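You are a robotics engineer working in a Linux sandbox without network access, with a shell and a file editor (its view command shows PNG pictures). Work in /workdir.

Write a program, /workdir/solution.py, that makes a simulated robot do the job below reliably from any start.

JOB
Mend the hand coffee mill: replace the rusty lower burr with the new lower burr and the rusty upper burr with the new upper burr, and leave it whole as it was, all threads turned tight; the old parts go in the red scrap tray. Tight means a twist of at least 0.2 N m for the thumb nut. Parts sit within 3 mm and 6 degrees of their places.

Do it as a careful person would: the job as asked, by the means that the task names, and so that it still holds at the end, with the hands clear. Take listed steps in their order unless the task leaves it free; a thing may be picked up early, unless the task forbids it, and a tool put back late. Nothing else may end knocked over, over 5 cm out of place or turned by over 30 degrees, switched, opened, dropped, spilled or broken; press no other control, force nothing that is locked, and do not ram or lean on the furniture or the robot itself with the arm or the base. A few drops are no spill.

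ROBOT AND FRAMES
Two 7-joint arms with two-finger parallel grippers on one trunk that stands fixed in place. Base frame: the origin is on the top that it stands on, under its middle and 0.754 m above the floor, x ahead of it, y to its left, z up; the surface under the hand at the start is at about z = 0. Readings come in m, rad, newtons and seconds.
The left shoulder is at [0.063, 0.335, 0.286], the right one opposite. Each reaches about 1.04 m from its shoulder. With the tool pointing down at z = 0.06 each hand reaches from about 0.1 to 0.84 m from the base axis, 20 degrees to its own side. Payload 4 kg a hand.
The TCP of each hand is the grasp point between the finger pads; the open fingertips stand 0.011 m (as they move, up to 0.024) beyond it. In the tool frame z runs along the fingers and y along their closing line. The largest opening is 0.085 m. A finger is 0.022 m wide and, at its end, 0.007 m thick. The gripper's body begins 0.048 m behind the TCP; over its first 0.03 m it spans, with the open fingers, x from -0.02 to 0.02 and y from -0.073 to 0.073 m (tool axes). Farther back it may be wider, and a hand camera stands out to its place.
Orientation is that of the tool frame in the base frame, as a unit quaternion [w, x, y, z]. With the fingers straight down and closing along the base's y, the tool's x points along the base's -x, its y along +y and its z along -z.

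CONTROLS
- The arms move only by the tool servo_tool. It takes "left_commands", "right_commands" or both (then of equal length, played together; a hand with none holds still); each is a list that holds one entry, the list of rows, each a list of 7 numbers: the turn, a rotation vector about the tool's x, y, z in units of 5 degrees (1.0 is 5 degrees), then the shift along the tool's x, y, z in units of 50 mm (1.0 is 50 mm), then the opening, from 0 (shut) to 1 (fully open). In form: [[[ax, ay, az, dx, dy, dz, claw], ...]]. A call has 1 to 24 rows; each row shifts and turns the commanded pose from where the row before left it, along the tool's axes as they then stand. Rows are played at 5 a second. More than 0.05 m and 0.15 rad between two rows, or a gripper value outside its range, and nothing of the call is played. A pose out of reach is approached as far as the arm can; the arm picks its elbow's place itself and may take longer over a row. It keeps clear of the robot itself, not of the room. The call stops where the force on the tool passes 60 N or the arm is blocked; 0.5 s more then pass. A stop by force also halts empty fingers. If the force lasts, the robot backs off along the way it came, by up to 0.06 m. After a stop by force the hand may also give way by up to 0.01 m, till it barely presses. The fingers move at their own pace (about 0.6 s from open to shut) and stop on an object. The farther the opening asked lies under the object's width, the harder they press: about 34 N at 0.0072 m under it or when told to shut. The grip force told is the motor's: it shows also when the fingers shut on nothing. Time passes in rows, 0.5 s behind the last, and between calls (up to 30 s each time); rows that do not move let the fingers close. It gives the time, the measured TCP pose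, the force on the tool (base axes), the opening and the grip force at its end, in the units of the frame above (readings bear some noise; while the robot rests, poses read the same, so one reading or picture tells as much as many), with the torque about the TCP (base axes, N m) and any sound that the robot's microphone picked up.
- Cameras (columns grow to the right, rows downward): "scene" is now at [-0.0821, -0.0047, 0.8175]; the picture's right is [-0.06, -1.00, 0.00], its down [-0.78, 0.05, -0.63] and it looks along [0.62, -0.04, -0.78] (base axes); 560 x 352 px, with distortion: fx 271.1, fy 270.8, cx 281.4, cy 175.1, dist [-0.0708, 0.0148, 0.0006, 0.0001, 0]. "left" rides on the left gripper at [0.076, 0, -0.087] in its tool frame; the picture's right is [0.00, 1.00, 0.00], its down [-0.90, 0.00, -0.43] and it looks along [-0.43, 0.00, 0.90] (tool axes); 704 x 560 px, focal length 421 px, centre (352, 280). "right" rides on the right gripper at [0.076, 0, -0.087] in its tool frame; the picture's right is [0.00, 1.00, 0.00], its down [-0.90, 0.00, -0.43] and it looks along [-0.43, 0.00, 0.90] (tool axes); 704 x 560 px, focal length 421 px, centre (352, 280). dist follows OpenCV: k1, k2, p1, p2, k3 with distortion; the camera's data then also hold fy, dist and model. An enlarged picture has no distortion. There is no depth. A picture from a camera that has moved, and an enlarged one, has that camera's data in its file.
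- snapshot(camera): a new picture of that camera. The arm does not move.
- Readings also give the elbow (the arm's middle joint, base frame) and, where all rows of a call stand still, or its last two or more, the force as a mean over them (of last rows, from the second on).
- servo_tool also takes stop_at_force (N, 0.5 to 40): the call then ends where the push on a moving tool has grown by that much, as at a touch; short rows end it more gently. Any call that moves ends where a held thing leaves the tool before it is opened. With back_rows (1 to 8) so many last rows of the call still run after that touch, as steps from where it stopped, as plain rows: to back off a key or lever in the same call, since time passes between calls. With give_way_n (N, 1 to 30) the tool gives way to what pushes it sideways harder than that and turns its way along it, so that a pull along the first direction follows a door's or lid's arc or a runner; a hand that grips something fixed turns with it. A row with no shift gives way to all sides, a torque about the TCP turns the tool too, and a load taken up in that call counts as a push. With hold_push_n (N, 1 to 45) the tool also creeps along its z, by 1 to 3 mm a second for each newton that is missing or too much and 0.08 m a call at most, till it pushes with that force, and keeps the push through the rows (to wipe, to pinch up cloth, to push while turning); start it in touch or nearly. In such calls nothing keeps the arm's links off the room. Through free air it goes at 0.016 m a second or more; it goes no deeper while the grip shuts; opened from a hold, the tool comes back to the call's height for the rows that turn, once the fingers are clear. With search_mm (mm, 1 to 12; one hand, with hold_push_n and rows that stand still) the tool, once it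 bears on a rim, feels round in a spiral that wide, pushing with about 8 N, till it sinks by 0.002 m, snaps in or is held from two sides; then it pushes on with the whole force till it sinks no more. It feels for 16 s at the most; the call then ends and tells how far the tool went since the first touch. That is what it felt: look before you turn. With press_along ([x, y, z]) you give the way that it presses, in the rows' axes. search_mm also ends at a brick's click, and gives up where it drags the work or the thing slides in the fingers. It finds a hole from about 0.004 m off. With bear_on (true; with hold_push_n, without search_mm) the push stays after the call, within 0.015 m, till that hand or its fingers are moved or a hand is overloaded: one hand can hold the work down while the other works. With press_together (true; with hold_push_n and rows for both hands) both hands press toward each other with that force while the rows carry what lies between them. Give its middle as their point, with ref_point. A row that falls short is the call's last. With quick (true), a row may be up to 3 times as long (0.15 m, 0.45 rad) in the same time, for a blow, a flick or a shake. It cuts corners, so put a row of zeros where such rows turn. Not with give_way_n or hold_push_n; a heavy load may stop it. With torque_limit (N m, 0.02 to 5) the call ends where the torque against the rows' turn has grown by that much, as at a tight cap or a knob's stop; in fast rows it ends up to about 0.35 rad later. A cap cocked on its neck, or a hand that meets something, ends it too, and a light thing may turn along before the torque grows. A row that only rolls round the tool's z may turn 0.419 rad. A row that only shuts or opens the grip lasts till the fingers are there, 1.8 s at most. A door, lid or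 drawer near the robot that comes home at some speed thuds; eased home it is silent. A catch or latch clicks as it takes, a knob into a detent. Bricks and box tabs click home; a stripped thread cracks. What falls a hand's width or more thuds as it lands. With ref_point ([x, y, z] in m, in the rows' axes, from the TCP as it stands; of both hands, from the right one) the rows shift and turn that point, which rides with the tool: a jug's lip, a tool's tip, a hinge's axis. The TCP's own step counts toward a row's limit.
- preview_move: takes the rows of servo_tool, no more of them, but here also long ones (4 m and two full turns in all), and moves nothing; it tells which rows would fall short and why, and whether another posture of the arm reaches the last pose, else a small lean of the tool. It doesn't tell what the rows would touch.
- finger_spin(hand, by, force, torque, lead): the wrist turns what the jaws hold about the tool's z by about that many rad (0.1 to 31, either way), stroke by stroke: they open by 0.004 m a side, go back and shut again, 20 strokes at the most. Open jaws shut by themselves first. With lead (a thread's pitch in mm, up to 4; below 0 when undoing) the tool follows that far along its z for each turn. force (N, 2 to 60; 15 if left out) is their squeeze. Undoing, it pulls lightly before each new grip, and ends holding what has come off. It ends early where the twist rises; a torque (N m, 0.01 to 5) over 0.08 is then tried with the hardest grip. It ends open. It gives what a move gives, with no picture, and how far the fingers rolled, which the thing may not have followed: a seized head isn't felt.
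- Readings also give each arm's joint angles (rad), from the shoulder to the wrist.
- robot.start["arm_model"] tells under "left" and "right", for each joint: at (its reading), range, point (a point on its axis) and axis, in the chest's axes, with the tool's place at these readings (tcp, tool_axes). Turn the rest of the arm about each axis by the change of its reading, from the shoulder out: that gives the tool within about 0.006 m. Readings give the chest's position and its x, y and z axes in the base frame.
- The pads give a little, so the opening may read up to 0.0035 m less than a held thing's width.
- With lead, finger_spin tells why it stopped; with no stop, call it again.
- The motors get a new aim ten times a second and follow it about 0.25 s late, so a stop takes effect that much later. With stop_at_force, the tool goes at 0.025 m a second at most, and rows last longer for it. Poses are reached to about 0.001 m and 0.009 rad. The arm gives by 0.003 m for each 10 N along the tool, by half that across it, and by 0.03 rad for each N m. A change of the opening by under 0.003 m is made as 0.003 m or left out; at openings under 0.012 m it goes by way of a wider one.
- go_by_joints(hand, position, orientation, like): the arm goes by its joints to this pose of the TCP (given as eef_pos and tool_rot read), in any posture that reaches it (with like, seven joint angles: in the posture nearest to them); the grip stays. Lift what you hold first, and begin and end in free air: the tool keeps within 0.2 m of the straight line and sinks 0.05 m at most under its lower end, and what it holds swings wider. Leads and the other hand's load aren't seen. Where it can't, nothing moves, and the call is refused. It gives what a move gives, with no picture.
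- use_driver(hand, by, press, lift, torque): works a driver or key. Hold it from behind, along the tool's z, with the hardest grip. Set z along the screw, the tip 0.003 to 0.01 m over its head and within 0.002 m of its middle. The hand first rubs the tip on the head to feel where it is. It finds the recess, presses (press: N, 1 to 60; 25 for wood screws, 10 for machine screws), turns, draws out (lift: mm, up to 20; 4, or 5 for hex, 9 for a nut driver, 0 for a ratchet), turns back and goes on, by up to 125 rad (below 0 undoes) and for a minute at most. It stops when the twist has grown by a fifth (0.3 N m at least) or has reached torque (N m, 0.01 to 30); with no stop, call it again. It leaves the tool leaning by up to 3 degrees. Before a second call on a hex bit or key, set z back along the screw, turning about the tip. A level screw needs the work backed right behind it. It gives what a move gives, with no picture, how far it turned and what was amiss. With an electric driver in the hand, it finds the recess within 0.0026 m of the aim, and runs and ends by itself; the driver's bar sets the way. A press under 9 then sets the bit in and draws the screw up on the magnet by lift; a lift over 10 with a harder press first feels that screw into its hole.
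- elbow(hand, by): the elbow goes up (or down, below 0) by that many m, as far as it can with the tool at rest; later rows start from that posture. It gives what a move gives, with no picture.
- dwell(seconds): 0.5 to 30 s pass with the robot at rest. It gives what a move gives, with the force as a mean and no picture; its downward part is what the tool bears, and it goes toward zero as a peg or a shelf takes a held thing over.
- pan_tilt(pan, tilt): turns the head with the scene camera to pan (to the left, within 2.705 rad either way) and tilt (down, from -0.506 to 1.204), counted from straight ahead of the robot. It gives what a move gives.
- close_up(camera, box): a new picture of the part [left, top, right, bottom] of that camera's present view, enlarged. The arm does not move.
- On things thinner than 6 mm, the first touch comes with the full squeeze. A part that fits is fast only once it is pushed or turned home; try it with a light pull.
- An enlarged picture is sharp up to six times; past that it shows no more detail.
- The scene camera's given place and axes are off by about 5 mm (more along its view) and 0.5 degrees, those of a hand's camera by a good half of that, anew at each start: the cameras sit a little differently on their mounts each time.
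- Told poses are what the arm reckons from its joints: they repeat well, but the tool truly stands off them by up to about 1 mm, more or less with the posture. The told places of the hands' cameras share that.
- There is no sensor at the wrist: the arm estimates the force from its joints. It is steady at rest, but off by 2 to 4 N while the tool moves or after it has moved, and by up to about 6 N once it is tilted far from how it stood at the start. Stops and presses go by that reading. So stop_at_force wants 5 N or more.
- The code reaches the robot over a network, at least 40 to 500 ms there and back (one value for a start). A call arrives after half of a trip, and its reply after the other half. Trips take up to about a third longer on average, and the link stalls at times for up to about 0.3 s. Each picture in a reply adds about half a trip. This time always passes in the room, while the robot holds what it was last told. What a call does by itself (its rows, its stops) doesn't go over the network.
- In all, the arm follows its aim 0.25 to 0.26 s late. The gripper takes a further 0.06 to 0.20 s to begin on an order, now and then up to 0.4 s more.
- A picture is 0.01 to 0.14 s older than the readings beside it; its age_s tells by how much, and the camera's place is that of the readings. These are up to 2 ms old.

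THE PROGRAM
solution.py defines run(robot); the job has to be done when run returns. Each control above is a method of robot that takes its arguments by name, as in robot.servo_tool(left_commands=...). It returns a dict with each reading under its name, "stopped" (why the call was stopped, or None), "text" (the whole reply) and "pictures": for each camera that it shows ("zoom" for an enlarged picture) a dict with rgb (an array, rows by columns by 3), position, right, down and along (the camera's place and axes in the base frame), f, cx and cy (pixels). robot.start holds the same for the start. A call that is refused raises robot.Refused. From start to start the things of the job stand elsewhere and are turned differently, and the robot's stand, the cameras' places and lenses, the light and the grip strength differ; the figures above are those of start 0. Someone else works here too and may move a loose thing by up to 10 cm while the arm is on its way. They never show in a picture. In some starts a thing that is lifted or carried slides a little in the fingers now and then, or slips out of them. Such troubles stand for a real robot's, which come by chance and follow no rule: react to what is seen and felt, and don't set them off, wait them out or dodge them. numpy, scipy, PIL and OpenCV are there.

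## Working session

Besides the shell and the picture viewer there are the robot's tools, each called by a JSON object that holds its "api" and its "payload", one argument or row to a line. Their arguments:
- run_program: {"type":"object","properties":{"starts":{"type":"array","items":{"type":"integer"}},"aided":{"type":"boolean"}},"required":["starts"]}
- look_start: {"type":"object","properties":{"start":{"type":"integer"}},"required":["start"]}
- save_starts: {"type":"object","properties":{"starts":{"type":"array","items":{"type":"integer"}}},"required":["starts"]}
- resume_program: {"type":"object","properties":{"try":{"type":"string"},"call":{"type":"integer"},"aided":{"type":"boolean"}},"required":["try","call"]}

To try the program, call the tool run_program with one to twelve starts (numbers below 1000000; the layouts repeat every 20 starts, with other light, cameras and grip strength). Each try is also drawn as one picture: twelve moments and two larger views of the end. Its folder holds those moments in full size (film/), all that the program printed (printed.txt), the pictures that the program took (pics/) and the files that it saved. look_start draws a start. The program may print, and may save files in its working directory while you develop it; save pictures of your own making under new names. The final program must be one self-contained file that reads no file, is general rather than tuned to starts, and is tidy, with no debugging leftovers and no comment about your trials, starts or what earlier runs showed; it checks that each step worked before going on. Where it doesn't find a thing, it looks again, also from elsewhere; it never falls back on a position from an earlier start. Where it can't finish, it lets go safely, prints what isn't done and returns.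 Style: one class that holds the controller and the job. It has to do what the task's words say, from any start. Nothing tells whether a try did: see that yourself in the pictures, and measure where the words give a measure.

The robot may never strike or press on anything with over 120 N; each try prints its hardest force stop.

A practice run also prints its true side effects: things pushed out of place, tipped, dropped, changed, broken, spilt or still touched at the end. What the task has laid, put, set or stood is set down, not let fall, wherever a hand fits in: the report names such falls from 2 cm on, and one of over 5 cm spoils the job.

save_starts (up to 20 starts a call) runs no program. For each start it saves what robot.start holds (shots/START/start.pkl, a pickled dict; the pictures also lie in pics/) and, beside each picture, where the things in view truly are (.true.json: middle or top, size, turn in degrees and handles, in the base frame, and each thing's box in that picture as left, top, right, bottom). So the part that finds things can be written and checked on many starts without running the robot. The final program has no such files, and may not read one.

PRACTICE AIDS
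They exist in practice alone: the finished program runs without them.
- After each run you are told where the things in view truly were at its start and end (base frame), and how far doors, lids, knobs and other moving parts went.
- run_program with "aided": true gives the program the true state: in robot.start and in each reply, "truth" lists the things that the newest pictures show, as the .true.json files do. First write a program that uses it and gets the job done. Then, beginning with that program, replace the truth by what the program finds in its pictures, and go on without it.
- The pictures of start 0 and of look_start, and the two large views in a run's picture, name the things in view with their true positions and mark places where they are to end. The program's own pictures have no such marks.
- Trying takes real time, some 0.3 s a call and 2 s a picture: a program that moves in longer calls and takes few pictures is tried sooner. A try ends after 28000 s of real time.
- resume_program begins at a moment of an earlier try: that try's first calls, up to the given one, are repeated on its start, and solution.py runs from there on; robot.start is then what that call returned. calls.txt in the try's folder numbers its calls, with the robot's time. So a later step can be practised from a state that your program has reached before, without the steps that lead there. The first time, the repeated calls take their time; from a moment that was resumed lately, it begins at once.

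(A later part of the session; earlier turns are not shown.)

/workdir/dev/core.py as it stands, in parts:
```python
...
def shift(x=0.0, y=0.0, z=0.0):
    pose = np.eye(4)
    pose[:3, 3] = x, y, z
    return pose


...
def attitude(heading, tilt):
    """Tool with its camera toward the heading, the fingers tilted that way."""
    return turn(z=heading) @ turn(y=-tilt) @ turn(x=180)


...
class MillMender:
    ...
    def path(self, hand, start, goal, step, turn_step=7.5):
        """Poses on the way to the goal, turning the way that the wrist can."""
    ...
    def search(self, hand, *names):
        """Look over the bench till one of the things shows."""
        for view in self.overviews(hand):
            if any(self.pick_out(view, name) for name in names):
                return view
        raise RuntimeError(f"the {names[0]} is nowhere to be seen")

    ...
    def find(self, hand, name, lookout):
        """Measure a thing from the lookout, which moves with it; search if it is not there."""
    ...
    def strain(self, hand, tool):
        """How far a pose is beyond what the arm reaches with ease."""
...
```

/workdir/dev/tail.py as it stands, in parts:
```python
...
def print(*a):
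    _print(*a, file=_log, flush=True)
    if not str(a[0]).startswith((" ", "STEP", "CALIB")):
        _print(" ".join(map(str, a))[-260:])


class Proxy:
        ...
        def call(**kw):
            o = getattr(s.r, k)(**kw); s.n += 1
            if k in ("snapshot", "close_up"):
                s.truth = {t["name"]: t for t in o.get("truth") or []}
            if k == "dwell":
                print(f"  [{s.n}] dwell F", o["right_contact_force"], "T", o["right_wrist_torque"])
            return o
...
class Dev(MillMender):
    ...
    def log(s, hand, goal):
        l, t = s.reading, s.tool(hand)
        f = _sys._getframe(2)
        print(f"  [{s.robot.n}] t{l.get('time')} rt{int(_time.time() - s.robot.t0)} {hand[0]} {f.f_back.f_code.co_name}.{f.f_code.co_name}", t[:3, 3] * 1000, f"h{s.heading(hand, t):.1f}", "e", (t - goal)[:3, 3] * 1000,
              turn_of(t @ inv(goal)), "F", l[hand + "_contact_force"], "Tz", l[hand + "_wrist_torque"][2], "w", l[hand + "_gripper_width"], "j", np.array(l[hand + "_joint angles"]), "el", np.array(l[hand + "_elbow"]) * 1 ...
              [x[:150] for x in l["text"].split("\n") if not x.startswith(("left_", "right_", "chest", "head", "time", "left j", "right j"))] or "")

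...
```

```bash
cd /workdir; cat dev/tail.py; cat dev/mk.sh dev/lg.sh dev/ed.py dev/off.py; ls runs | tail -30
```

```text
# ======================= development logging =======================
import time as _time, traceback as _tb, pickle as _pk, sys as _sys
np.set_printoptions(precision=1, suppress=True, linewidth=250)


_print, _log = print, open("log.txt", "w")


def print(*a):
    _print(*a, file=_log, flush=True)
    if not str(a[0]).startswith((" ", "STEP", "CALIB")):
        _print(" ".join(map(str, a))[-260:])


class Proxy:
    def __init__(s, r):
        s.r, s.start, s.Refused, s.n, s.truth, s.t0 = r, r.start, r.Refused, 0, {}, _time.time()

    def __getattr__(s, k):
        def call(**kw):
            o = getattr(s.r, k)(**kw); s.n += 1
            if k in ("snapshot", "close_up"):
                s.truth = {t["name"]: t for t in o.get("truth") or []}
            if k == "dwell":
                print(f"  [{s.n}] dwell F", o["right_contact_force"], "T", o["right_wrist_torque"])
            return o
        return call


TRUE = {"base": "coffee mill base", "housing": "burr housing", "hopper": "bean hopper", "crank": "mill crank", "tray": "red scrap tray"}


def P(p):
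    return f"{p[:3, 3] * 1000} lean {lean_of(p):.1f} yaw {yaw_of(p):.1f}"


class Dev(MillMender):
    def true(s, name):
        t = s.robot.truth.get(TRUE.get(name, name)) or next((v for k, v in s.robot.truth.items() if name in k), None)
        return f" TRUE {t.get('centre')} {t.get('foot_top_z')} yaw {t.get('yaw')} tilt {t.get('tilt')}" if t else ""

    def play(s, hand, poses, **o):
        try:
            return super().play(hand, poses, **o)
        finally:
            s.log(hand, poses[-1])

    def swing(s, hand, goal):
        try:
            return super().swing(hand, goal)
        finally:
            s.log(hand, goal)

    def log(s, hand, goal):
        l, t = s.reading, s.tool(hand)
        f = _sys._getframe(2)
        print(f"  [{s.robot.n}] t{l.get('time')} rt{int(_time.time() - s.robot.t0)} {hand[0]} {f.f_back.f_code.co_name}.{f.f_code.co_name}", t[:3, 3] * 1000, f"h{s.heading(hand, t):.1f}", "e", (t - goal)[:3, 3] * 1000,
              turn_of(t @ inv(goal)), "F", l[hand + "_contact_force"], "Tz", l[hand + "_wrist_torque"][2], "w", l[hand + "_gripper_width"], "j", np.array(l[hand + "_joint angles"]), "el", np.array(l[hand + "_elbow"]) * 100,
              [x[:150] for x in l["text"].split("\n") if not x.startswith(("left_", "right_", "chest", "head", "time", "left j", "right j"))] or "")

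    def view_of(s, hand, picture):
        v = super().view_of(hand, picture)
        v.n = s.robot.n
        VIEWS[v.n] = {k: x for k, x in vars(v).items() if k != "image"}
        VIEWS[v.n]["truth"] = s.robot.truth
        return v

    def fit(s, views, kind, guess, *a, **k):
        pose, sup = super().fit(views, kind, guess, *a, **k)
        if kind.hulls:
            s.cands.append((round(sup, 2), kind.lean, round(yaw_of(pose))))
            return pose, sup
        name = next((n for n, x in SHAPES.items() if x is kind), "board")
        FITS.append(([v.n for v in views], name, guess.copy(), a, k, pose.copy(), sup, dict(s.camera_error), views[0].load is None))
        if name != "board":
            extra = f" col {s.coloured(views[0], kind, pose):.2f}" + (f" teeth {s.teeth(views[0], pose @ shift(z=0.012)):.4f}" if "burr" in name else "")
            print(f" FIT [{views[0].n}] {name} sup {sup:.2f}{extra} {P(pose)} moved {(pose - guess)[:3, 3] * 1000}" + s.true(name))
        return pose, sup

    cands = []

    def how_it_lies(s, views, name, rests):
        s.cands = []
        t = _time.process_time()
        r = super().how_it_lies(views, name, rests)
        best = {}
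        for c in sorted(s.cands):
            best[c[1]] = c
        LIES.append(([v.n for v in views], name, dict(s.camera_error)))
        print(f"LIES [{views[0].n}] {name} {r} {s.shape[name].lean} {P(s.pose[name])} {list(best.values())} cpu {_time.process_time() - t:.0f}" + s.true(name))
        return r

    def abuse(s, hand, name, mode, rng):
        """Test rig: pick a part off the bench and let it go tilted."""
        part = SHAPES[name]
        s.stand_by(OTHER[hand])
        pinch = {"thumb nut": ((0, 0, 14), 28, 5.5), "hopper": ((0, -42.8, 52), 4.5, 5), "housing": ((0, 0, 71), 54, 11)}.get(name, ((0, 0, 17.5), 55, 11))
        if mode == "flip" and name not in ("crank", "hopper"):
            s.shape[name], s.upset = fallen(part, *part.rests[-1]), True
            for _ in range(2):
                s.opening[hand] = s.shape[name].opening
                s.take(hand, name)
                s.put(hand, name, "bench")
            print("DROPPED", name, "mirrored")
            return
        if name == "crank":
            drop = turn(x=rng.choice([-50, 50])) @ attitude(0, 0)
        elif mode == "flip" or name == "thumb nut":
            s.shape[name] = fallen(part, 0, *pinch)
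            drop = attitude(0, 100 if mode == "flip" else 48)
        else:
            drop = attitude(0, 55 if name == "hopper" else -39)
        s.opening[hand] = s.shape[name].opening
        s.take(hand, name)
        at = s.bulk(name).mean(0)
        obstacles = s.obstacles(name)
        for _ in range(500):
            tool = turn(z=rng.uniform(-180, 180)) @ drop
            pts = apply(tool @ s.held.pose, np.vstack(part.pieces))
            tool = shift(*at[:2] - pts.mean(0)[:2] + rng.uniform(-0.03, 0.03, 2), BOARD_TOP + 0.003 - pts[:, 2].min()) @ tool
            while s.clearance(tool, s.width(hand) + 0.02, np.array([[5.0, 5, 5]])) < 0.0149:
                tool = shift(z=0.005) @ tool
            if mode == "flip":
                tool = shift(z=0.03) @ tool
            pts = apply(tool @ s.held.pose, np.vstack(part.pieces))
            if s.ease(hand, tool, 0.06, obstacles) > 0.0145 and cKDTree(obstacles[:, :2]).query(pts[:, :2])[0].min() > 0.012:
                break
        else:
            print("NO DROP POSE")
            return
        s.travel(hand, tool)
        s.let_go(hand, 0.02)
        print("DROPPED", name, mode, P(tool))

    def torture(s, skip=0):
        rng = np.random.default_rng(int(s.robot.start["pictures"]["scene"]["rgb"].sum()))
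        s.persist(s.survey)
        for hand, name in [step[:2] for step in STEPS[:4]] + [("right", str(rng.choice(["new lower burr", "new upper burr"])))]:
            if not s.persist(s.bring, hand, name, "bench"):
                return
            try:
                s.abuse(hand, name, str(rng.choice(["side", "flip"], p=[0.3, 0.7] if "burr" in name else [0.55, 0.45])), rng)
            except (RuntimeError, s.robot.Refused) as error:
                print("ABUSE FAILED", error)
                s.shape[name] = SHAPES[name]
            s.mishap = s.upset = True
            print("RECOVERED", name, s.persist(s.bring, hand, name, "bench"), s.true(name))
            if s.held or s.upset:
                return

    def rig(s, hand, name, goal, action):
        try:
            action()
        except (RuntimeError, s.robot.Refused) as error:
            print("ABUSE FAILED", error)
        s.mishap = s.upset = True
        print("RECOVERED", name, s.persist(s.bring, hand, name, goal), s.true(name))

    def torture2(s):
        rng = np.random.default_rng(int(s.robot.start["pictures"]["scene"]["rgb"].sum()))
        s.persist(s.survey)

        def makeshift():
            globals().update(MAKESHIFT_COST=-0.001)
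            s.attempt = int(rng.integers(0, 8))
            try:
                s.find(hand, name, lambda: s.hover(hand, name))
                s.take(hand, name)
            finally:
                globals().update(MAKESHIFT_COST=0.012)
            print("MAKESHIFT", name, s.upset, P(s.tool(hand)))

        def by_mill():
            s.take(hand, name)
            a = rng.uniform(-0.04, 0.04)
            s.set_down(hand, shift(*s.pose["base"][:3, 3] + (a, -0.102, 0)) @ turn(z=-90))

        def invert():
            s.abuse(hand, name, "side", rng)
            s.back_off(hand)
            s.examine(hand, name)
            kind = s.shape[name]
            if kind.lean != 80:
                return
            side = 90 if kind.lying[1, 0] > 0 else -90
            s.shape[name], s.upset = fallen(CRANK, 80, (-83, 0, 32), 26, 6.5, 45, side), True
            s.opening[hand] = 0.04
            s.take(hand, name)
            s.shape[name] = fallen(CRANK, 175, (-83, 0, 32), 26, 6.5, -50, side)
            s.held.pose = s.held.pose @ inv(s.shape[name].lying)
            s.put(hand, name, "bench")

        def cock():
            s.fingers(hand, 0.004)
            a = rng.uniform(0, 6.3)
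            s.travel(hand, shift(*s.seat(name)[:3, 3] + (0.044 * np.cos(a), 0.044 * np.sin(a), 0.09)) @ attitude(-90, 0))
            s.feel(hand, -0.026, force=5)

        hand, name = "right", "thumb nut"
        s.persist(s.bring, hand, name, "bench")
        s.rig(hand, name, "bench", by_mill)
        s.rig(hand, name, "bench", lambda: s.take(hand, name))
        s.rig(hand, name, "bench", makeshift)
        name = "crank"
        s.persist(s.bring, hand, name, "bench")
        s.rig(hand, name, "bench", makeshift)
        s.rig(hand, name, "bench", invert)
        hand, name = "left", "hopper"
        s.persist(s.bring, hand, name, "mill")
        s.rig(hand, name, "mill", cock)
        s.persist(s.bring, hand, name, "bench")
        s.rig(hand, name, "bench", makeshift)
        hand, name = "right", "new lower burr"
        s.persist(s.bring, hand, name, "bench")
        s.rig(hand, name, "bench", makeshift)
        s.rig(hand, name, "bench", lambda: s.abuse(hand, name, "flip", rng))

    def fishing(s):
        rng = np.random.default_rng(int(s.robot.start["pictures"]["scene"]["rgb"].sum()))
        s.persist(s.survey)
        hand, name = "right", "thumb nut"
        s.top_view(hand)
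        s.opening[hand] = NUT.opening
        s.find(hand, name, lambda: s.hover(hand, name))
        s.take(hand, name)
        axis = s.pose["base"][:2, 3]
        for k in range(16):
            try:
                if s.held:
                    a, r = rng.uniform(0, 6.3), rng.uniform(0.012, 0.032)
                    if k == 0:
                        a = rng.uniform(2.5, 6.9)
                    s.travel(hand, shift(*axis + r * np.array([np.cos(a), np.sin(a)]), 0.31) @ attitude(s.heading(hand, s.aim[hand]), 0))
                    s.held = None
                    s.fingers(hand, 0.042)
                s.opening[hand] = 0.042
                v = s.top_view(hand)
                t = s.robot.truth.get(name)
                print("NUT", k, v.n, s.true(name))
                if not t or t["centre"][2] < 0.15 or t["centre"][2] > 0.215:
                    if t and t["centre"][2] > 0.215:
                        s.place[name], s.pose[name], s.shape[name] = "mill", s.seat(name), NUT
                        s.find(hand, name, lambda: s.hover(hand, name))
                        s.take(hand, name)
                        continue
                    s.place[name], s.shape[name] = "bench", NUT
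                    s.pose[name] = shift(*(t["centre"][:2] if t else axis), BOARD_TOP)
                    s.upset = True
                    if not s.persist(s.bring, hand, name, "bench"):
                        return
                    s.take(hand, name)
                    continue
                if s.place["crank"] == "mill":
                    s.place[name], s.pose[name] = "hopper", s.seat("hopper")
                    s.persist(s.bring, hand, "crank", "bench")
                    continue
                d = np.array(t["centre"][:2]) - axis
                side = np.degrees(np.arctan2(d[1], d[0])) + rng.uniform(-8, 8)
                s.fish_out(hand, side, *FISH)
                s.snapshot(hand)
                print("FISHED", round(side), s.width(hand), s.true(name))
            except (RuntimeError, s.robot.Refused) as error:
                print("Mishap", error)
                s.back_off(hand)
                s.top_view(hand)
                print("LEFT", s.true(name), s.true("hopper"))

    def best_turned(s, views, kind, *a):
        n = len(FITS); p = super().best_turned(views, kind, *a)
        print(" TURNED", FITS[-1][1], P(p), sorted({(round(f[6], 2), round(yaw_of(f[5]))) for f in FITS[n:]})[::-1][:5])
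        return p

    def calibrate(s, hand, *a):
        super().calibrate(hand, *a)
        e = s.camera_error[hand]
        print("CALIB", hand, e[:3, 3] * 1000, np.round(turn_of(e), 2).tolist(), "mill", P(s.pose["base"]), s.true("hopper"))

    def bears(s, hand, twist):
        r = super().bears(hand, twist)
        text = [x[:70] for x in s.reading["text"].split("\n") if x.startswith(("fingers", "stopped"))]
        if "truth" in s.robot.start:
            s.snapshot(hand)
        print("TWIST", twist, r, text, "gap", round(s.nut_gap * 1000, 2), [(s.robot.truth.get(k) or {}).get("yaw") for k in ("thumb nut", "mill crank")])
        return r

    def misfit(s, name):
        r = super().misfit(name)
        print(" MISFIT", name, round(r, 2), "axis", P(s.pose["base"]))
        return r

    def persist(s, action, *a):
        print("STEP", action.__name__, a, "call", s.robot.n, "cpu", round(_time.process_time()))
        STATES[s.robot.n] = _pk.dumps({k: v for k, v in vars(s).items() if k not in ("robot", "reading", "first_view", "last_view", "shape")})
        return super().persist(action, *a)


FISH = ()
VIEWS, FITS, STATES, LIES = {}, [], {}, []


def run(robot):
    m = Dev(Proxy(robot))
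    try:
        MODE
    except Exception:
        print("ABORT", _tb.format_exc())
    STATES["lies"] = LIES
    _pk.dump((VIEWS, FITS, STATES), open("log.pkl", "wb"))
#!/bin/bash
# mk.sh 'statement'
cd /workdir; python3 - "$1" <<'X'
import sys
open('solution.py','w').write(open('dev/core.py').read()+open('dev/tail.py').read().replace('MODE',sys.argv[1]))
X
python3 -m py_compile solution.py; python3 -m pyflakes dev/core.py 2>/dev/null
#!/bin/bash
# lg.sh run from to : compact log between call numbers
python3 - "$@" <<'X'
import sys,re
a,b=int(sys.argv[2]),int(sys.argv[3]); n=0
for l in open(f'/workdir/runs/{sys.argv[1]}/log.txt'):
    m=re.search(r'\[(\d+)\]',l)
    if m: n=int(m.group(1))
    if a<=n<=b:
        l=re.sub(r' j \[.*?\] el \[.*?\]','',l); l=re.sub(r' rt\d+','',l); l=re.sub(r' +',' ',l).replace('[ ','[').replace(', ',',')
        l=re.sub(r'stopped in row (\d+) \(\w+ hand\): ',r'STOP\1 ',l); l=re.sub(r'; the commanded.*','',l).replace('the force on the tool changed by as much as was asked','force')
        print(l.strip()[:230])
X
class Ed:
    def __init__(s,f='/workdir/dev/core.py'): s.f=f; s.s=open(f).read()
    def rep(s,old,new):
        assert s.s.count(old)==1,(s.s.count(old),old)
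        s.s=s.s.replace(old,new)
    def between(s,x,y,new):
        assert s.s.count(x)==1,(s.s.count(x),x)
        i=s.s.index(x); j=s.s.index(y,i); s.s=s.s[:i]+new+s.s[j:]
    def save(s): open(s.f,'w').write(s.s)
import sys,json,pickle,time
sys.path.insert(0,'/workdir/dev')
from core import *
import core
from rect import load
np.set_printoptions(precision=2,suppress=True,linewidth=200)
class Fake:
    start=pickle.load(open('/workdir/shots/0/start.pkl','rb'))
    class Refused(Exception): pass
m=MillMender(Fake())
MOUNT={}
for h in SIDE:
    v=m.view_of(h,Fake.start['pictures'][h]); MOUNT[h]=inv(v.tool)@v.told
def V(f,h,w=0.085):
    c=load(f) if isinstance(f,str) else f
    v=m.view_of(h,c); v.tool=v.told@inv(MOUNT[h]); v.opening=w; v.rgb=c['rgb']; return v
def draw(v,items,txt=''):
    im=(255*(v.rgb/255)**0.7).astype(np.uint8)[:,:,::-1].copy()
    for kind,pose in items:
        P=apply(pose,kind.edges[:,0]); F=kind.edges[:,2]@pose[:3,:3].T
        ok=m.in_sight(v,P)&(((m.camera(v)[:3,3]-P)*F).sum(1)>0.005)
        for p in m.project(v,P[ok]): cv2.circle(im,(int(p[0]*8),int(p[1]*8)),14,(0,255,0),-1,cv2.LINE_AA,3)
    cv2.putText(im,txt,(5,25),0,0.8,(0,0,255),2)
    return im
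def sheet(ims,n,sc,out='/tmp/a.png'):
    ims=[cv2.resize(i,(int(704*sc),int(560*sc)),interpolation=cv2.INTER_AREA) for i in ims]
    ims+=[ims[0]*0]*(-len(ims)%n)
    cv2.imwrite(out,np.vstack([np.hstack(ims[i:i+n]) for i in range(0,len(ims),n)]))
import glob,os
class Run:
    def __init__(s,d):
        s.d='/workdir/runs/'+d; s.views,s.fits,s.states=pickle.load(open(s.d+'/log.pkl','rb'))
        fs=sorted(f[:-4] for f in glob.glob(s.d+'/pics/*.png') if not os.path.basename(f).startswith('000'))
        s.file=dict(zip(sorted(k for k in s.views if k),fs))
    def view(s,n):
        c=load(s.file[n]); v=m.view_of('left',c); vars(v).update(s.views[n]); v.rgb=c['rgb']
        f=[f for f in s.fits if max(f[0])>=n]; m.camera_error=dict((f[0] if f else s.fits[-1])[7])
        return v
    def show(s,ns,n=5,sc=0.55):
        ims=[]
        for k in ns:
            v=s.view(k); F=[f for f in s.fits if f[0]==[k]]
            if F:
                f=max(F,key=lambda f:f[6])
                if f[8]: v.load=None
                ims.append(draw(v,[(SHAPES.get(f[1],CRANK),f[5])],f'{k} {f[1]} {f[6]:.2f}'))
            else: ims.append(draw(v,[],str(k)))
        sheet(ims,n,sc); return ims
017_start53
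017_start55
017_start57
017_start58
017_start59
017_start6
017_start7
018_start60
018_start61
018_start62
018_start68
018_start70
018_start74
019_start55
019_start58
019_start63
019_start64
019_start65
019_start66
019_start67
019_start69
019_start71
019_start72
019_start73
019_start76
020_start0
020_start1
020_start2
020_start4
020_start6
```

```bash
cd /workdir; grep -n "" runs/020_start4/log.txt | awk -F: '{print}' | grep -E "\[(11[5-9]|12[0-9]|13[0-5])\]|Mishap|NUT|STEP" | tail -50 | cut -c1-330
```

```text
1:STEP survey () call 0 cpu 0
257:NUT 0 84  TRUE [0.516, 0.006, 0.192] [0.173, 0.211] yaw -80.0 tilt 140
258:STEP bring ('right', 'crank', 'bench') call 84 cpu 13
267:Mishap: the crank slipped out of the fingers.
279:  [115] t283.7 rt496 r travel.move [442.5 -87.6 322.8] h-77.3 e [-0.3 -1.7 -0.6] [-0.   0.1  0.1] F [2.1, 1.7, -0.8] Tz -0.09 w 0.0141 j [ 0.4  0.3 -0.   1.4 -0.2  1.4 -1.8] el [ 18.  -28.1  68.6] 
280:  [117] t287.0 rt501 r put.travel [ 543.5 -155.7  322.4] h-111.6 e [ 0.6 -0.4 -1.1] [ 0.3 -0.1  0.1] F [0.1, 0.1, -0.6] Tz -0.11 w 0.0141 j [-0.1  0.8 -0.5  0.8 -0.2  1.9 -2.3] el [ 36.2 -36.5  57.7] 
281:  [118] t287.8 rt503 r travel.move [ 543.2 -155.4  322.7] h-111.5 e [ 0.3 -0.1 -0.7] [ 0.2 -0.2  0.2] F [0.2, 0.2, -0.6] Tz -0.1 w 0.0141 j [-0.1  0.8 -0.5  0.8 -0.2  1.9 -2.3] el [ 36.2 -36.5  57.7] 
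282:  [121] t298.3 rt521 r travel.move [ 561.8 -136.3  106.6] h-109.0 e [ 0.   0.4 -0.3] [0.  0.  0.3] F [-0.5, 1.8, 0.3] Tz -0.01 w 0.0141 j [-0.1  1.2 -0.5  1.  -0.3  1.5 -2.1] el [ 44.1 -39.1  45.4] 
283:  [122] t301.8 rt528 r lower.feel [ 561.9 -136.1   56.2] h-109.2 e [0.1 0.6 2. ] [-0.1  0.2  0.2] F [-0.1, 1.0, 4.7] Tz 0.15 w 0.0141 j [-0.1  1.2 -0.5  1.  -0.2  1.5 -2.1] el [ 45.3 -39.3  42.3] 
284:  [123] t303.2 rt532 r let_go.fingers [ 562.  -136.2   56.1] h-109.3 e [0.2 0.5 1.9] [-0.2  0.2  0.3] F [0.1, 1.3, 1.3] Tz 0.14 w 0.0279 j [-0.1  1.2 -0.5  1.  -0.2  1.5 -2.1] el [ 45.3 -39.2  42.3] 
285:  [124] t303.9 rt535 r set_down.move [ 561.  -136.    94.6] h-109.3 e [-0.8  0.7  0.4] [-0.3  0.   0.3] F [-0.3, -0.1, 0.8] Tz 0.24 w 0.0279 j [-0.1  1.2 -0.5  1.  -0.2  1.5 -2.1] el [ 44.3 -39.2  44.9] 
286:  [125] t305.7 rt537 r travel.move [ 561.4 -136.3  310.5] h-111.2 e [-0.4  0.4  0.5] [-0.1 -0.2  0.1] F [-0.7, 0.0, 0.0] Tz 0.09 w 0.0279 j [-0.   0.8 -0.4  0.8 -0.2  1.8 -2.3] el [ 37.4 -35.1  56.6] 
287:  [125] t305.7 rt537 r look_at.travel [ 561.4 -136.3  310.5] h-111.2 e [ 28.1  20.9 -98.6] [ 20.1 -66.5 153.7] F [-0.7, 0.0, 0.0] Tz 0.09 w 0.0279 j [-0.   0.8 -0.4  0.8 -0.2  1.8 -2.3] el [ 37.4 -35.1  56.6] 
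288:Mishap: it found no way there; nothing moved.
289:  [126] t307.9 rt539 r back_off.feel [ 561.7 -136.   350.7] h-111.2 e [-0.1  0.7  0.7] [0.1 0.  0. ] F [-0.8, 1.4, 0.5] Tz -0.09 w 0.0279 j [-0.   0.9 -0.4  0.6 -0.2  2.  -2.4] el [ 37.5 -34.3  56.4] 
290:  [126] t307.9 rt540 r look_at.travel [ 561.7 -136.   350.7] h-111.2 e [ 28.4  21.2 -58.4] [ 20.3 -66.8 153.4] F [-0.8, 1.4, 0.5] Tz -0.09 w 0.0279 j [-0.   0.9 -0.4  0.6 -0.2  2.  -2.4] el [ 37.5 -34.3  56.4] 
291:Mishap: it found no way there; nothing moved.
292:  [127] t310.3 rt542 r back_off.feel [ 561.6 -137.3  390.8] h-111.7 e [-0.2 -0.6  0.8] [ 0.5 -0.8 -0.8] F [-0.3, 1.7, 0.1] Tz 0.11 w 0.0279 j [-0.1  0.9 -0.7  0.5 -0.   2.  -2.5] el [ 38.3 -35.4  55.4] 
293:  [127] t310.3 rt542 r look_at.travel [ 561.6 -137.3  390.8] h-111.7 e [ 28.3  19.9 -18.3] [ 18.8 -67.4 152.9] F [-0.3, 1.7, 0.1] Tz 0.11 w 0.0279 j [-0.1  0.9 -0.7  0.5 -0.   2.  -2.5] el [ 38.3 -35.4  55.4] 
294:Mishap: it found no way there; nothing moved.
295:  [128] t311.2 rt543 r back_off.feel [ 561.6 -137.3  390.6] h-111.7 e [ -0.2  -0.6 -39.4] [ 0.5 -0.8 -0.8] F [-0.4, 2.2, 0.1] Tz 0.12 w 0.0279 j [-0.1  0.9 -0.7  0.5 -0.   2.  -2.5] el [ 38.3 -35.4  55.4] ['right hand out of reach, approached as far as the arm can: row 1 (row 1: joint 6 at its end (1 is at the shoulder); sho
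296:  [128] t311.2 rt544 r look_at.travel [ 561.6 -137.3  390.6] h-111.7 e [ 28.3  19.9 -18.5] [ 18.8 -67.4 152.9] F [-0.4, 2.2, 0.1] Tz 0.12 w 0.0279 j [-0.1  0.9 -0.7  0.5 -0.   2.  -2.5] el [ 38.3 -35.4  55.4] ['right hand out of reach, approached as far as the arm can: row 1 (row 1: joint 6 at its end (1 is at the shoulder);
297:Mishap: it found no way there; nothing moved.
298:  [129] t312.4 rt545 r back_off.feel [ 561.3 -138.1  395.9] h-111.4 e [ -0.3  -0.8 -34.7] [ 0.5 -0.5 -0.1] F [-0.6, 2.6, 0.7] Tz 0.03 w 0.0279 j [-0.1  0.9 -0.7  0.5 -0.   2.  -2.5] el [ 38.1 -35.6  55.6] ['right hand out of reach, approached as far as the arm can: row 2 (row 2: joint 6 at its end (1 is at the shoulder); sho
299:  [129] t312.4 rt545 r look_at.travel [ 561.3 -138.1  395.9] h-111.4 e [ 28.   19.1 -13.2] [ 18.2 -68.2 152.8] F [-0.6, 2.6, 0.7] Tz 0.03 w 0.0279 j [-0.1  0.9 -0.7  0.5 -0.   2.  -2.5] el [ 38.1 -35.6  55.6] ['right hand out of reach, approached as far as the arm can: row 2 (row 2: joint 6 at its end (1 is at the shoulder);
300:Mishap: it found no way there; nothing moved.
301:  [130] t313.5 rt546 r back_off.feel [ 561.1 -138.4  400.7] h-111.9 e [ -0.2  -0.3 -35.2] [-0.1 -0.  -0.5] F [-0.1, 1.2, -0.7] Tz 0.1 w 0.0279 j [-0.1  0.9 -0.7  0.5 -0.   2.1 -2.5] el [ 38.1 -35.5  55.7] ['right hand out of reach, approached as far as the arm can: row 2 (row 2: joint 6 at its end (1 is at the shoulder); sho
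302:  [130] t313.5 rt547 r look_at.travel [ 561.1 -138.4  400.7] h-111.9 e [27.8 18.8 -8.4] [ 17.8 -68.  152.4] F [-0.1, 1.2, -0.7] Tz 0.1 w 0.0279 j [-0.1  0.9 -0.7  0.5 -0.   2.1 -2.5] el [ 38.1 -35.5  55.7] ['right hand out of reach, approached as far as the arm can: row 2 (row 2: joint 6 at its end (1 is at the shoulder); sh
303:Mishap: it found no way there; nothing moved.
304:  [131] t314.8 rt548 r back_off.feel [ 560.6 -139.2  406.3] h-112.0 e [ -0.5  -0.8 -34.4] [ 0.4 -0.6 -0.5] F [1.0, 0.2, 0.3] Tz 0.08 w 0.0279 j [-0.1  0.9 -0.7  0.5 -0.1  2.1 -2.5] el [ 37.7 -35.7  56.1] ['right hand out of reach, approached as far as the arm can: row 2 (row 2: joint 6 at its end (1 is at the shoulder); shor
305:  [131] t314.8 rt548 r look_at.travel [ 560.6 -139.2  406.3] h-112.0 e [27.3 18.  -2.8] [ 16.8 -68.6 152.1] F [1.0, 0.2, 0.3] Tz 0.08 w 0.0279 j [-0.1  0.9 -0.7  0.5 -0.1  2.1 -2.5] el [ 37.7 -35.7  56.1] ['right hand out of reach, approached as far as the arm can: row 2 (row 2: joint 6 at its end (1 is at the shoulder); sho
306:Mishap: it found no way there; nothing moved.
307:  [132] t315.9 rt549 r back_off.feel [ 560.7 -139.3  411.1] h-111.9 e [  0.1  -0.1 -35.2] [-0.  -0.4 -0. ] F [-0.2, 0.5, 0.3] Tz 0.01 w 0.0279 j [-0.1  0.9 -0.7  0.5 -0.1  2.1 -2.5] el [ 37.7 -35.6  56.2] ['right hand out of reach, approached as far as the arm can: row 2 (row 2: joint 6 at its end (1 is at the shoulder); sho
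308:  [132] t315.9 rt550 r look_at.travel [ 560.7 -139.3  411.1] h-111.9 e [27.4 17.9  2. ] [ 16.2 -68.7 152.3] F [-0.2, 0.5, 0.3] Tz 0.01 w 0.0279 j [-0.1  0.9 -0.7  0.5 -0.1  2.1 -2.5] el [ 37.7 -35.6  56.2] ['right hand out of reach, approached as far as the arm can: row 2 (row 2: joint 6 at its end (1 is at the shoulder); sh
309:Mishap: it found no way there; nothing moved.
310:  [132] t315.9 rt550 r top_view.travel [ 560.7 -139.3  411.1] h-111.9 e [  63.9 -130.2   38. ] [ 16.2 -68.7 152.3] F [-0.2, 0.5, 0.3] Tz 0.01 w 0.0279 j [-0.1  0.9 -0.7  0.5 -0.1  2.1 -2.5] el [ 37.7 -35.6  56.2] ['right hand out of reach, approached as far as the arm can: row 2 (row 2: joint 6 at its end (1 is at the should
311:Mishap it found no way there; nothing moved
312:  [133] t317.2 rt551 r back_off.feel [ 560.7 -139.6  416.1] h-112.1 e [  0.   -0.3 -35. ] [ 0.4 -0.4 -0.4] F [0.6, 0.5, 1.4] Tz 0.14 w 0.042 j [-0.1  0.9 -0.7  0.5 -0.1  2.1 -2.5] el [ 37.4 -35.8  56.4] ['right hand out of reach, approached as far as the arm can: row 2 (row 2: joint 6 at its end (1 is at the shoulder); short
313:  [133] t317.2 rt551 r top_view.travel [ 560.7 -139.6  416.1] h-112.1 e [  63.9 -130.5   43. ] [ 15.4 -69.3 151.9] F [0.6, 0.5, 1.4] Tz 0.14 w 0.042 j [-0.1  0.9 -0.7  0.5 -0.1  2.1 -2.5] el [ 37.4 -35.8  56.4] ['right hand out of reach, approached as far as the arm can: row 2 (row 2: joint 6 at its end (1 is at the shoulder
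```

```bash
cd /workdir; dev/lg.sh 020_start2 215 275 | cut -c1-220
```

```text
[215] t442.3 r fish_out.travel [557. -25.8 310. ] h58.4 e [-0.1 0.3 -0. ] [-0.1 -0.1 0.2] F [0.7,-0.5,0.8] Tz -0.24 w 0.042
[216] t443.6 r travel.move [556.9 -25.9 285.9] h58.4 e [-0.2 0.2 -0.1] [-0.1 -0.1 0.2] F [0.0,-0.1,0.2] Tz -0.08 w 0.0332
[218] t450.6 r fish_out.feel [557.2 -25.6 210. ] h58.4 e [0.1 0.5 4. ] [-0.2 -0.1 0.2] F [-0.2,1.0,1.1] Tz -0.18 w 0.0328 ["STOP4 force
[219] t451.8 r fish_out.fingers [557.3 -25.6 210. ] h58.4 e [0.2 0.5 0. ] [-0.2 -0.1 0.2] F [0.6,1.1,0.9] Tz -0.16 w 0.0272
[220] t455.8 r lift.feel [557.1 -26.2 294.3] h58.4 e [-0. -0.1 0.4] [-0.1 -0.1 0.2] F [0.1,-1.0,-0.5] Tz -0.15 w 0.0272
FISHED 58 0.0272 TRUE [0.564,-0.016,0.277] [0.26,0.294] yaw 58.0 tilt 130
[222] t456.9 r travel.move [569.7 -4.5 310.4] h58.4 e [-0.3 -0.2 0.4] [-0.1 -0.1 0.2] F [0.2,-0.6,0.5] Tz -0.24 w 0.0272
[223] t458.1 r fishing.fingers [569.7 -4.6 310.1] h58.4 e [-0.3 -0.3 0.1] [-0.1 -0.1 0.2] F [-0.1,-0.9,0.9] Tz -0.23 w 0.0424 ['heard: thud']
[224] t460.3 r top_view.travel [547. -57.9 373.3] h70.2 e [-0.2 0.4 -0.2] [0. 0.1 0.2] F [-0.4,-0.4,-0.3] Tz -0.08 w 0.0424
NUT 9 225 TRUE [0.622,0.133,0.026] [0.009,0.043] yaw -97.0 tilt 90
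STEP bring ('right','thumb nut','bench') call 225 cpu 16
[226] t464.0 r look_at.travel [601.6 115.3 409.3] h34.9 e [0.5 0.3 -0.2] [-0. 0.2 -0.1] F [-0.6,0.6,0.9] Tz -0.17 w 0.0424
[228] t467.0 r look_at.travel [615. 105.5 375.8] h69.8 e [-0.1 -0. 0.3] [-0. 0.1 -0.2] F [1.0,-0.6,-1.0] Tz -0.1 w 0.0424
[230] t470.9 r look_at.travel [553.3 -64.6 311.9] h69.9 e [0.1 -0. -0.2] [0. 0.1 -0.1] F [1.8,0.3,1.3] Tz 0.15 w 0.0424
LIES [229] thumb nut True 90 [622.6 133.3 11.4] lean 0.6 yaw 172.2 [(0.67,90,173),(0.37,180,0),(0.4,0,0)] cpu 2 TRUE [0.622,0.133,0.026] [0.009,0.043] yaw -97.0 tilt 90
[235] t483.3 r close_in.travel [607.1 135. 310.2] h172.3 e [-0.1 -0.2 0.2] [-0.1 -0.2 0.2] F [1.4,-0.5,0.4] Tz 0.05 w 0.0424
[236] t492.9 r travel.move [606.9 134. 82.8] h172.2 e [-0.3 -1.2 -0.7] [-0.2 -0.2 0. ] F [-0.1,-0.4,0.9] Tz -0.12 w 0.0424
[237] t496.7 r close_in.feel [607.5 135. 39.7] h172.3 e [0.3 -0.2 1.2] [0. -0.3 0.1] F [-1.0,-2.2,4.6] Tz -0.01 w 0.0424
[238] t502.3 r grip.fingers [606.9 136.8 41.2] h172.5 e [-0.3 1.6 2.7] [-0. -0.2 0.3] F [-1.1,-0.8,5.0] Tz 0.18 w 0.0308
[239] t503.6 r lift.feel [607.7 134.6 52.3] h172.3 e [0.8 -2.2 -5.2] [-0.4 0.3 -0.2] F [-0.7,-2.2,-2.5] Tz 0.04 w 0.0308
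[240] t507.0 r travel.move [606.5 132.6 310. ] h172.2 e [-1.2 -2. -0. ] [0. 0.1 -0.1] F [0.3,0.0,-3.4] Tz -0.04 w 0.0304
[243] t513.7 r put.travel [541.4 -254.1 309.7] h115.0 e [-0.2 -0.6 -0.3] [-0.2 0. -0. ] F [1.8,1.4,-2.3] Tz -0.04 w 0.0308
FIT [245] thumb nut sup 0.77 col 0.78 [533.7 -240.5 284.3] lean 0.9 yaw 115.0 moved [-1.2 -0.3 -0.1] TRUE [0.534,-0.241,0.294] [0.285,0.304] yaw 135.0 tilt 1
[246] t524.5 r travel.move [542.8 -253.6 86.3] h114.9 e [-0.3 -0.3 -0.9] [-0.3 0. -0.1] F [1.3,1.8,-3.4] Tz 0.01 w 0.0304
[247] t527.5 r lower.feel [543.8 -252.8 42. ] h115.2 e [0.7 0.5 6.9] [-0. -0.2 0.2] F [1.4,1.4,-0.6] Tz -0.11 w 0.0304 ["STOP12 force
[248] t528.5 r let_go.fingers [543.8 -252.8 41.9] h115.2 e [0.7 0.5 -0.1] [-0. 0.3 0.2] F [2.0,1.6,-1.0] Tz -0.01 w 0.0448
[249] t529.2 r set_down.move [543.5 -253.6 81.9] h115.0 e [0.4 -0.3 -0.1] [-0.1 0.2 0. ] F [1.7,1.4,-1.3] Tz -0.11 w 0.0448
[250] t531.2 r travel.move [543.8 -253.1 310.4] h115.1 e [0.7 0.2 0.4] [-0.2 0.1 0.1] F [0.8,1.1,-0.1] Tz -0.06 w 0.0448
[252] t535.1 r look_at.travel [529.5 -265.7 409.8] h70.3 e [0.6 0. 0.3] [-0.1 -0.2 0.3] F [0.9,0.6,-0.5] Tz -0.13 w 0.0448
[254] t536.1 r travel.move [529.5 -266.9 375.4] h69.7 e [0. -0.2 -0.1] [0.1 -0. -0.3] F [-0.3,0.9,1.2] Tz -0.22 w 0.0448
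[256] t539.3 r look_at.travel [467.3 -437.1 312.1] h70.1 e [-0.3 -0.3 0. ] [0. 0.2 0.1] F [0.3,1.9,0.3] Tz -0.15 w 0.0448
LIES [255] thumb nut True 0 [534.8 -240.3 12.4] lean 1.4 yaw 0.0 [(0.51,90,-111),(0.43,180,0),(0.77,0,0)] cpu 2 TRUE [0.534,-0.24,0.021] [0.012,0.03] yaw 137.0 tilt 0
[259] t549.2 r find.travel [534.3 -240.4 309.7] h20.2 e [0.2 0.1 -0.3] [0.1 0.1 0.2] F [0.6,-1.4,1.3] Tz -0.32 w 0.0448
[260] t550.8 r travel.move [534.3 -240.6 99.2] h20.2 e [0.2 -0.1 -0.7] [0.1 0.1 0.2] F [1.6,-1.8,-0.4] Tz 0.1 w 0.0416
FIT [261] thumb nut sup 0.82 col 1.00 [533.1 -240. 11.7] lean 0.0 yaw 0.0 moved [-1.6 0.3 -0.3] TRUE [0.534,-0.24,0.021] [0.012,0.03] yaw 137.0 tilt 0
[262] t551.9 r travel.move [533.4 -239.6 84.4] h20.1 e [0.3 0.4 0.2] [0.1 0.2 0.1] F [-0.7,-0.1,-0.7] Tz -0.1 w 0.0416
[263] t553.8 r close_in.feel [533.1 -240.3 60.9] h20.1 e [0. -0.3 21.7] [0.2 0.2 0.1] F [1.5,-1.4,1.6] Tz 0.06 w 0.0416 ["STOP6 force
Mishap the fingers met something above the thumb nut
[264] t556.0 r back_off.feel [533.5 -240. 101.7] h20.1 e [0.4 -0. 0.8] [0.1 0. 0.1] F [0.9,0.2,1.1] Tz -0.2 w 0.0416
[265] t557.8 r travel.move [533. -240.1 310.4] h20.1 e [-0.1 -0.1 0.4] [0.2 0.1 0.1] F [-0.4,0.5,1.7] Tz -0.23 w 0.0416
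[267] t561.5 r top_view.travel [547.3 -58.5 373.4] h69.8 e [0.1 -0.2 -0.1] [0. 0.2 -0.2] F [2.0,0.2,-1.1] Tz -0.15 w 0.0416
LEFT TRUE [0.534,-0.24,0.021] [0.012,0.03] yaw 137.0 tilt 0 TRUE [0.554,-0.028,0.191] [0.164,0.218] yaw 91.0 tilt 0
NUT 10 269 TRUE [0.534,-0.24,0.021] [0.012,0.03] yaw 137.0 tilt 0
STEP bring ('right','thumb nut','bench') call 269 cpu 23
[270] t564.1 r look_at.travel [526.8 -267.2 409.6] h69.7 e [-0.3 -0.5 0.1] [0.1 -0. -0.3] F [1.2,0.9,1.3] Tz 0.09 w 0.0416
[272] t565.1 r travel.move [527.6 -266.9 375.2] h69.9 e [-0.6 -0.1 -0.3] [0. -0.1 -0.1] F [-0.2,1.6,-0.9] Tz -0.24 w 0.0416
[274] t568.4 r look_at.travel [465.3 -437.4 311.9] h70.0 e [-1. -0.5 -0.2] [0.2 -0.1 -0. ] F [-1.1,1.0,-1.1] Tz -0.49 w 0.0416
LIES [273] thumb nut True 0 [534.7 -240.9 12.3] lean 1.7 yaw -0.0 [(0.48,90,-110),(0.4,180,0),(0.73,0,0)] cpu 2 TRUE [0.534,-0.24,0.021] [0.012,0.03] yaw 137.0 tilt 0
```

```bash
cd /workdir; ls runs | wc -l; python3 - <<'X'
import glob,re,collections
seen=set()
W=collections.defaultdict(list)
for d in sorted(glob.glob('runs/*')):
    import os
    f=d+'/log.txt' if os.path.exists(d+'/log.txt') else d+'/printed.txt'
    if not os.path.exists(f): continue
    L=open(f).read().split('\n')
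    step=''
    for i,l in enumerate(L):
        if l.startswith('STEP'): step=re.sub(r' call.*','',l)[5:]
        if 'grip.fingers' in l:
            W[re.findall(r"'(.*?)'",step+"'' ''")[1]].append(float(re.search(r' w ([\d.]+)',l).group(1)))
        if 'slipped out' in l and d[5:8] in ('012','013','016','017','019'):
            p=L[i-1]
            m=re.search(r'\] t[\d.]+ (?:rt\d+ )?\w (\S+) \[(.*?)\]',p)
            nxt=next((x for x in L[i:] if x.startswith('LIES') and ' True ' in x or x.startswith('STEP')),'')
            print(d[5:],step[6:],m.groups() if m else p[:80], nxt[nxt.find('TRUE'):][:80] if nxt.startswith('LIES') else '')
import numpy as np
for k,v in W.items(): print(k,len(v),np.round(np.percentile(v,[0,2,10,50,90,98,100])*1000,1))
X
```

```text
76
013_start16 ('right', 'new lower burr', 'mill') ('lift.feel', ' 566.7 -346.6   47.6') 
013_start16 ('right', 'thumb nut', 'mill') ('travel.move', '385.1 -88.  250.7') 
013_start2 ('left', 'housing', 'mill') ('lift.feel', '475.8 255.7 118.3') 
013_start3 ('left', 'hopper', 'mill') ('travel.move', '432.8 140.4 201.9') 
013_start3 ('right', 'crank', 'mill') ('travel.move', ' 434.8 -288.8  297. ') 
013_start6 ('left', 'hopper', 'mill') ('travel.move', '431.9 139.7 151.6') 
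013_start6 ('left', 'hopper', 'mill') ('grip.fingers', '420.3 137.7  77.1') 
013_start9 ('right', 'new lower burr', 'mill') ('travel.move', ' 615.8 -230.5  221.6') 
016_start22 ('right', 'new upper burr', 'bench') ('put.travel', ' 620.4 -316.6  310.9') TRUE [0.59, -0.292, 0.023] [0.012, 0.034] yaw 69.0 tilt 0
016_start25 ('right', 'crank', 'bench') ('travel.move', ' 453.8 -288.6  276.4') 
016_start25 ('left', 'hopper', 'bench') ('lift.feel', '491.7 116.8 104.1') TRUE [0.45, 0.127, 0.042] [-0.018, 0.103] yaw 17.0 tilt 54
016_start33 ('right', 'new upper burr', 'bench') ('travel.move', ' 597.  -294.   309.7') 
017_start3 ('left', 'housing', 'bench') ('lift.feel', '556.5 -23.2 295.2') 
017_start4 ('right', 'crank', 'bench') ('travel.move', ' 384.4 -259.2  257.4') TRUE [0.386, -0.239, 0.033] [0.009, 0.057] yaw 90.0 tilt 2
017_start4 ('left', 'hopper', 'mill') ('travel.move', '382.8 190.9 217.9') TRUE [0.394, 0.193, 0.039] [0.012, 0.066] yaw 93.0 tilt 0
017_start4 ('right', 'thumb nut', 'mill') ('travel.move', ' 403.5 -111.5  183. ') TRUE [0.43, -0.148, 0.021] [0.012, 0.03] yaw 36.0 tilt 180
017_start58 ('right', 'thumb nut', 'mill') ('travel.move', ' 502.1 -258.3  409.5') TRUE [0.496, -0.338, 0.014] [-0.006, 0.034] yaw 180.0 tilt 90
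017_start6 ('right', 'crank', 'mill') ('travel.move', ' 435.  -269.4  222.9') TRUE [0.432, -0.278, 0.033] [0.009, 0.057] yaw 96.0 tilt 2
019_start58 ('right', 'thumb nut', 'bench') ('put.travel', '467.   -2.5 306.5') TRUE [0.492, 0.015, 0.19] [0.173, 0.207] yaw 113.0 tilt 90
019_start65 ('right', 'new upper burr', 'mill') ('lift.feel', ' 594.2 -305.5   64.9') TRUE [0.595, -0.3, 0.023] [0.012, 0.034] yaw 91.0 tilt 0
019_start69 ('right', 'new upper burr', 'mill') ('lift.feel', ' 593.5 -306.2   58.1') TRUE [0.594, -0.304, 0.023] [0.012, 0.034] yaw 86.0 tilt 0
019_start69 ('left', 'hopper', 'mill') ('travel.move', '432.6 120.2 223.8') TRUE [0.446, 0.12, 0.043] [-0.009, 0.096] yaw 89.0 tilt 53
019_start71 ('left', 'housing', 'mill') ('lift.feel', '474.1 256.3 118.3') TRUE [0.474, 0.251, 0.047] [0.012, 0.082] yaw 89.0 tilt 0
019_start71 ('right', 'crank', 'mill') ('lift.feel', ' 475.1 -289.5   69.1') TRUE [0.477, -0.269, 0.033] [0.009, 0.057] yaw 86.0 tilt 2
019_start72 ('right', 'new upper burr', 'mill') ('travel.move', ' 543.3 -256.   193.7') TRUE [0.545, -0.25, 0.023] [0.012, 0.034] yaw 97.0 tilt 0
019_start73 ('right', 'thumb nut', 'bench') ('put.travel', '555.1 -29.9 312. ') 
019_start73 ('right', 'thumb nut', 'bench') ('put.travel', '554.5 -29.2 311. ') 
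019_start76 ('right', 'new upper burr', 'mill') ('travel.move', ' 542.1 -254.4  228.4') TRUE [0.544, -0.251, 0.023] [0.012, 0.034] yaw 94.0 tilt 0
019_start76 ('left', 'hopper', 'mill') ('lift.feel', '382.  169.3 107.2') TRUE [0.411, 0.168, 0.039] [0.012, 0.066] yaw 91.0 tilt 0
thumb nut 446 [ 0.  27.5 27.5 27.6 28.1 28.1 30.8]
crank 133 [13.9 13.9 13.9 14.  14.1 25.6 26. ]
hopper 137 [0.  0.  2.5 4.4 4.5 4.8 8. ]
housing 124 [52.6 53.2 53.9 54.  76.8 78.  78. ]
rusty upper burr 40 [53.9 53.9 53.9 54.  54.1 54.1 54.1]
rusty lower burr 39 [53.9 53.9 53.9 54.  54.1 54.1 54.1]
new lower burr 77 [ 0.  54.  54.1 55.3 56.  56.1 56.2]
new upper burr 47 [54.  54.5 55.3 55.6 55.7 55.7 55.9]
 236 [27.5 27.5 27.5 27.6 27.7 28.  28.1]
```

```bash
cd /workdir; cp dev/core.py dev/core_020.py; grep -h -B1 "no way" runs/020_start0/log.txt runs/020_start1/log.txt runs/019_start58/log.txt | grep -v "no way" | cut -c1-200 | awk 'NR%6==1' | head -12; cd dev; python3 - <<'X'
from off import *
a=shift(.5614,-.1363,.3105)@attitude(-111.2,0)
g=shift(.5333,-.1572,.4091)@attitude(70,25)
print([ (round(m.strain('right',p),4)) for p in [a,*m.path('right',a,g,0.45,45)]])
X
```

```text
  [264] t655.7 rt1135 r look_at.travel [ 583.1 -423.1  391.7] h35.0 e [-87.4 414.9 -17.6] [ 0.2 -0.3 35. ] F [1.5, 0.5, -2.6] Tz 0.13 w 0.0416 j [-0.5  0.3 -0.1  1.3 -0.3  1.3  1. ] el [ 17.8 -39.7  6
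  [267] t665.2 rt1146 r look_at.travel [ 583.2 -423.7  510. ] h35.1 e [-87.3 414.3 100.7] [ 0.1 -0.2 35.1] F [3.0, -0.8, -4.2] Tz 0.08 w 0.0416 j [-0.5  0.4 -0.1  0.8 -0.3  1.7  0.9] el [ 19.8 -40.3  
  [270] t673.6 rt1157 r look_at.travel [ 581.3 -422.5  586.9] h34.9 e [-89.2 415.5 177.6] [-0.1 -0.8 34.9] F [0.6, -0.6, -2.3] Tz 0.11 w 0.0416 j [-0.5  0.6 -0.6  0.2  0.   2.   0.7] el [ 26.  -43.9  
  [273] t679.5 rt1164 r look_at.travel [ 578.7 -420.8  596.4] h34.4 e [-91.8 417.2 187.1] [-0.5 -1.7 34.5] F [2.0, -0.2, -4.4] Tz 0.05 w 0.0416 j [-0.5  0.6 -0.6  0.2  0.   2.   0.7] el [ 25.7 -43.6  
  [201] t481.0 rt808 r look_at.travel [546.9 -58.7 452.4] h70.0 e [-1183.6   894.5    43. ] [-0.   0.2 70. ] F [-1.4, -1.0, 0.1] Tz -0.18 w 0.042 j [ 0.2  0.4 -0.1  1.  -0.3  1.5  0.8] el [ 21.6 -29.6
  [204] t489.9 rt818 r look_at.travel [546.9 -57.6 571.8] h69.9 e [-1183.6   895.6   162.4] [ 0.  -0.1 69.9] F [-1.9, -1.3, 0.1] Tz -0.31 w 0.042 j [ 0.3  0.6 -0.1  0.1 -0.3  2.1  0.6] el [ 30.2 -25.7
  [207] t494.8 rt824 r look_at.travel [545.3 -58.4 576.1] h69.9 e [-1185.2   894.8   166.7] [ 0.1 -0.5 69.9] F [-1.5, -0.9, -0.8] Tz -0.34 w 0.042 j [ 0.3  0.6 -0.4  0.1 -0.1  2.1  0.6] el [ 30.3 -26.
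  [181] t447.4 rt917 r look_at.travel [122.1  77.8 343.8] h52.6 e [81.6 47.1 31.8] [-10.7  11.   17.5] F [0.9, -0.6, 0.4] Tz 0.06 w 0.0419 j [ 1.  -0.1 -0.7  2.   0.7  0.8 -1.2] el [  4.7 -36.5  70.5]
[np.float64(0.0), np.float64(0.0), np.float64(0.0), np.float64(0.0), np.float64(0.0), np.float64(0.0)]
```

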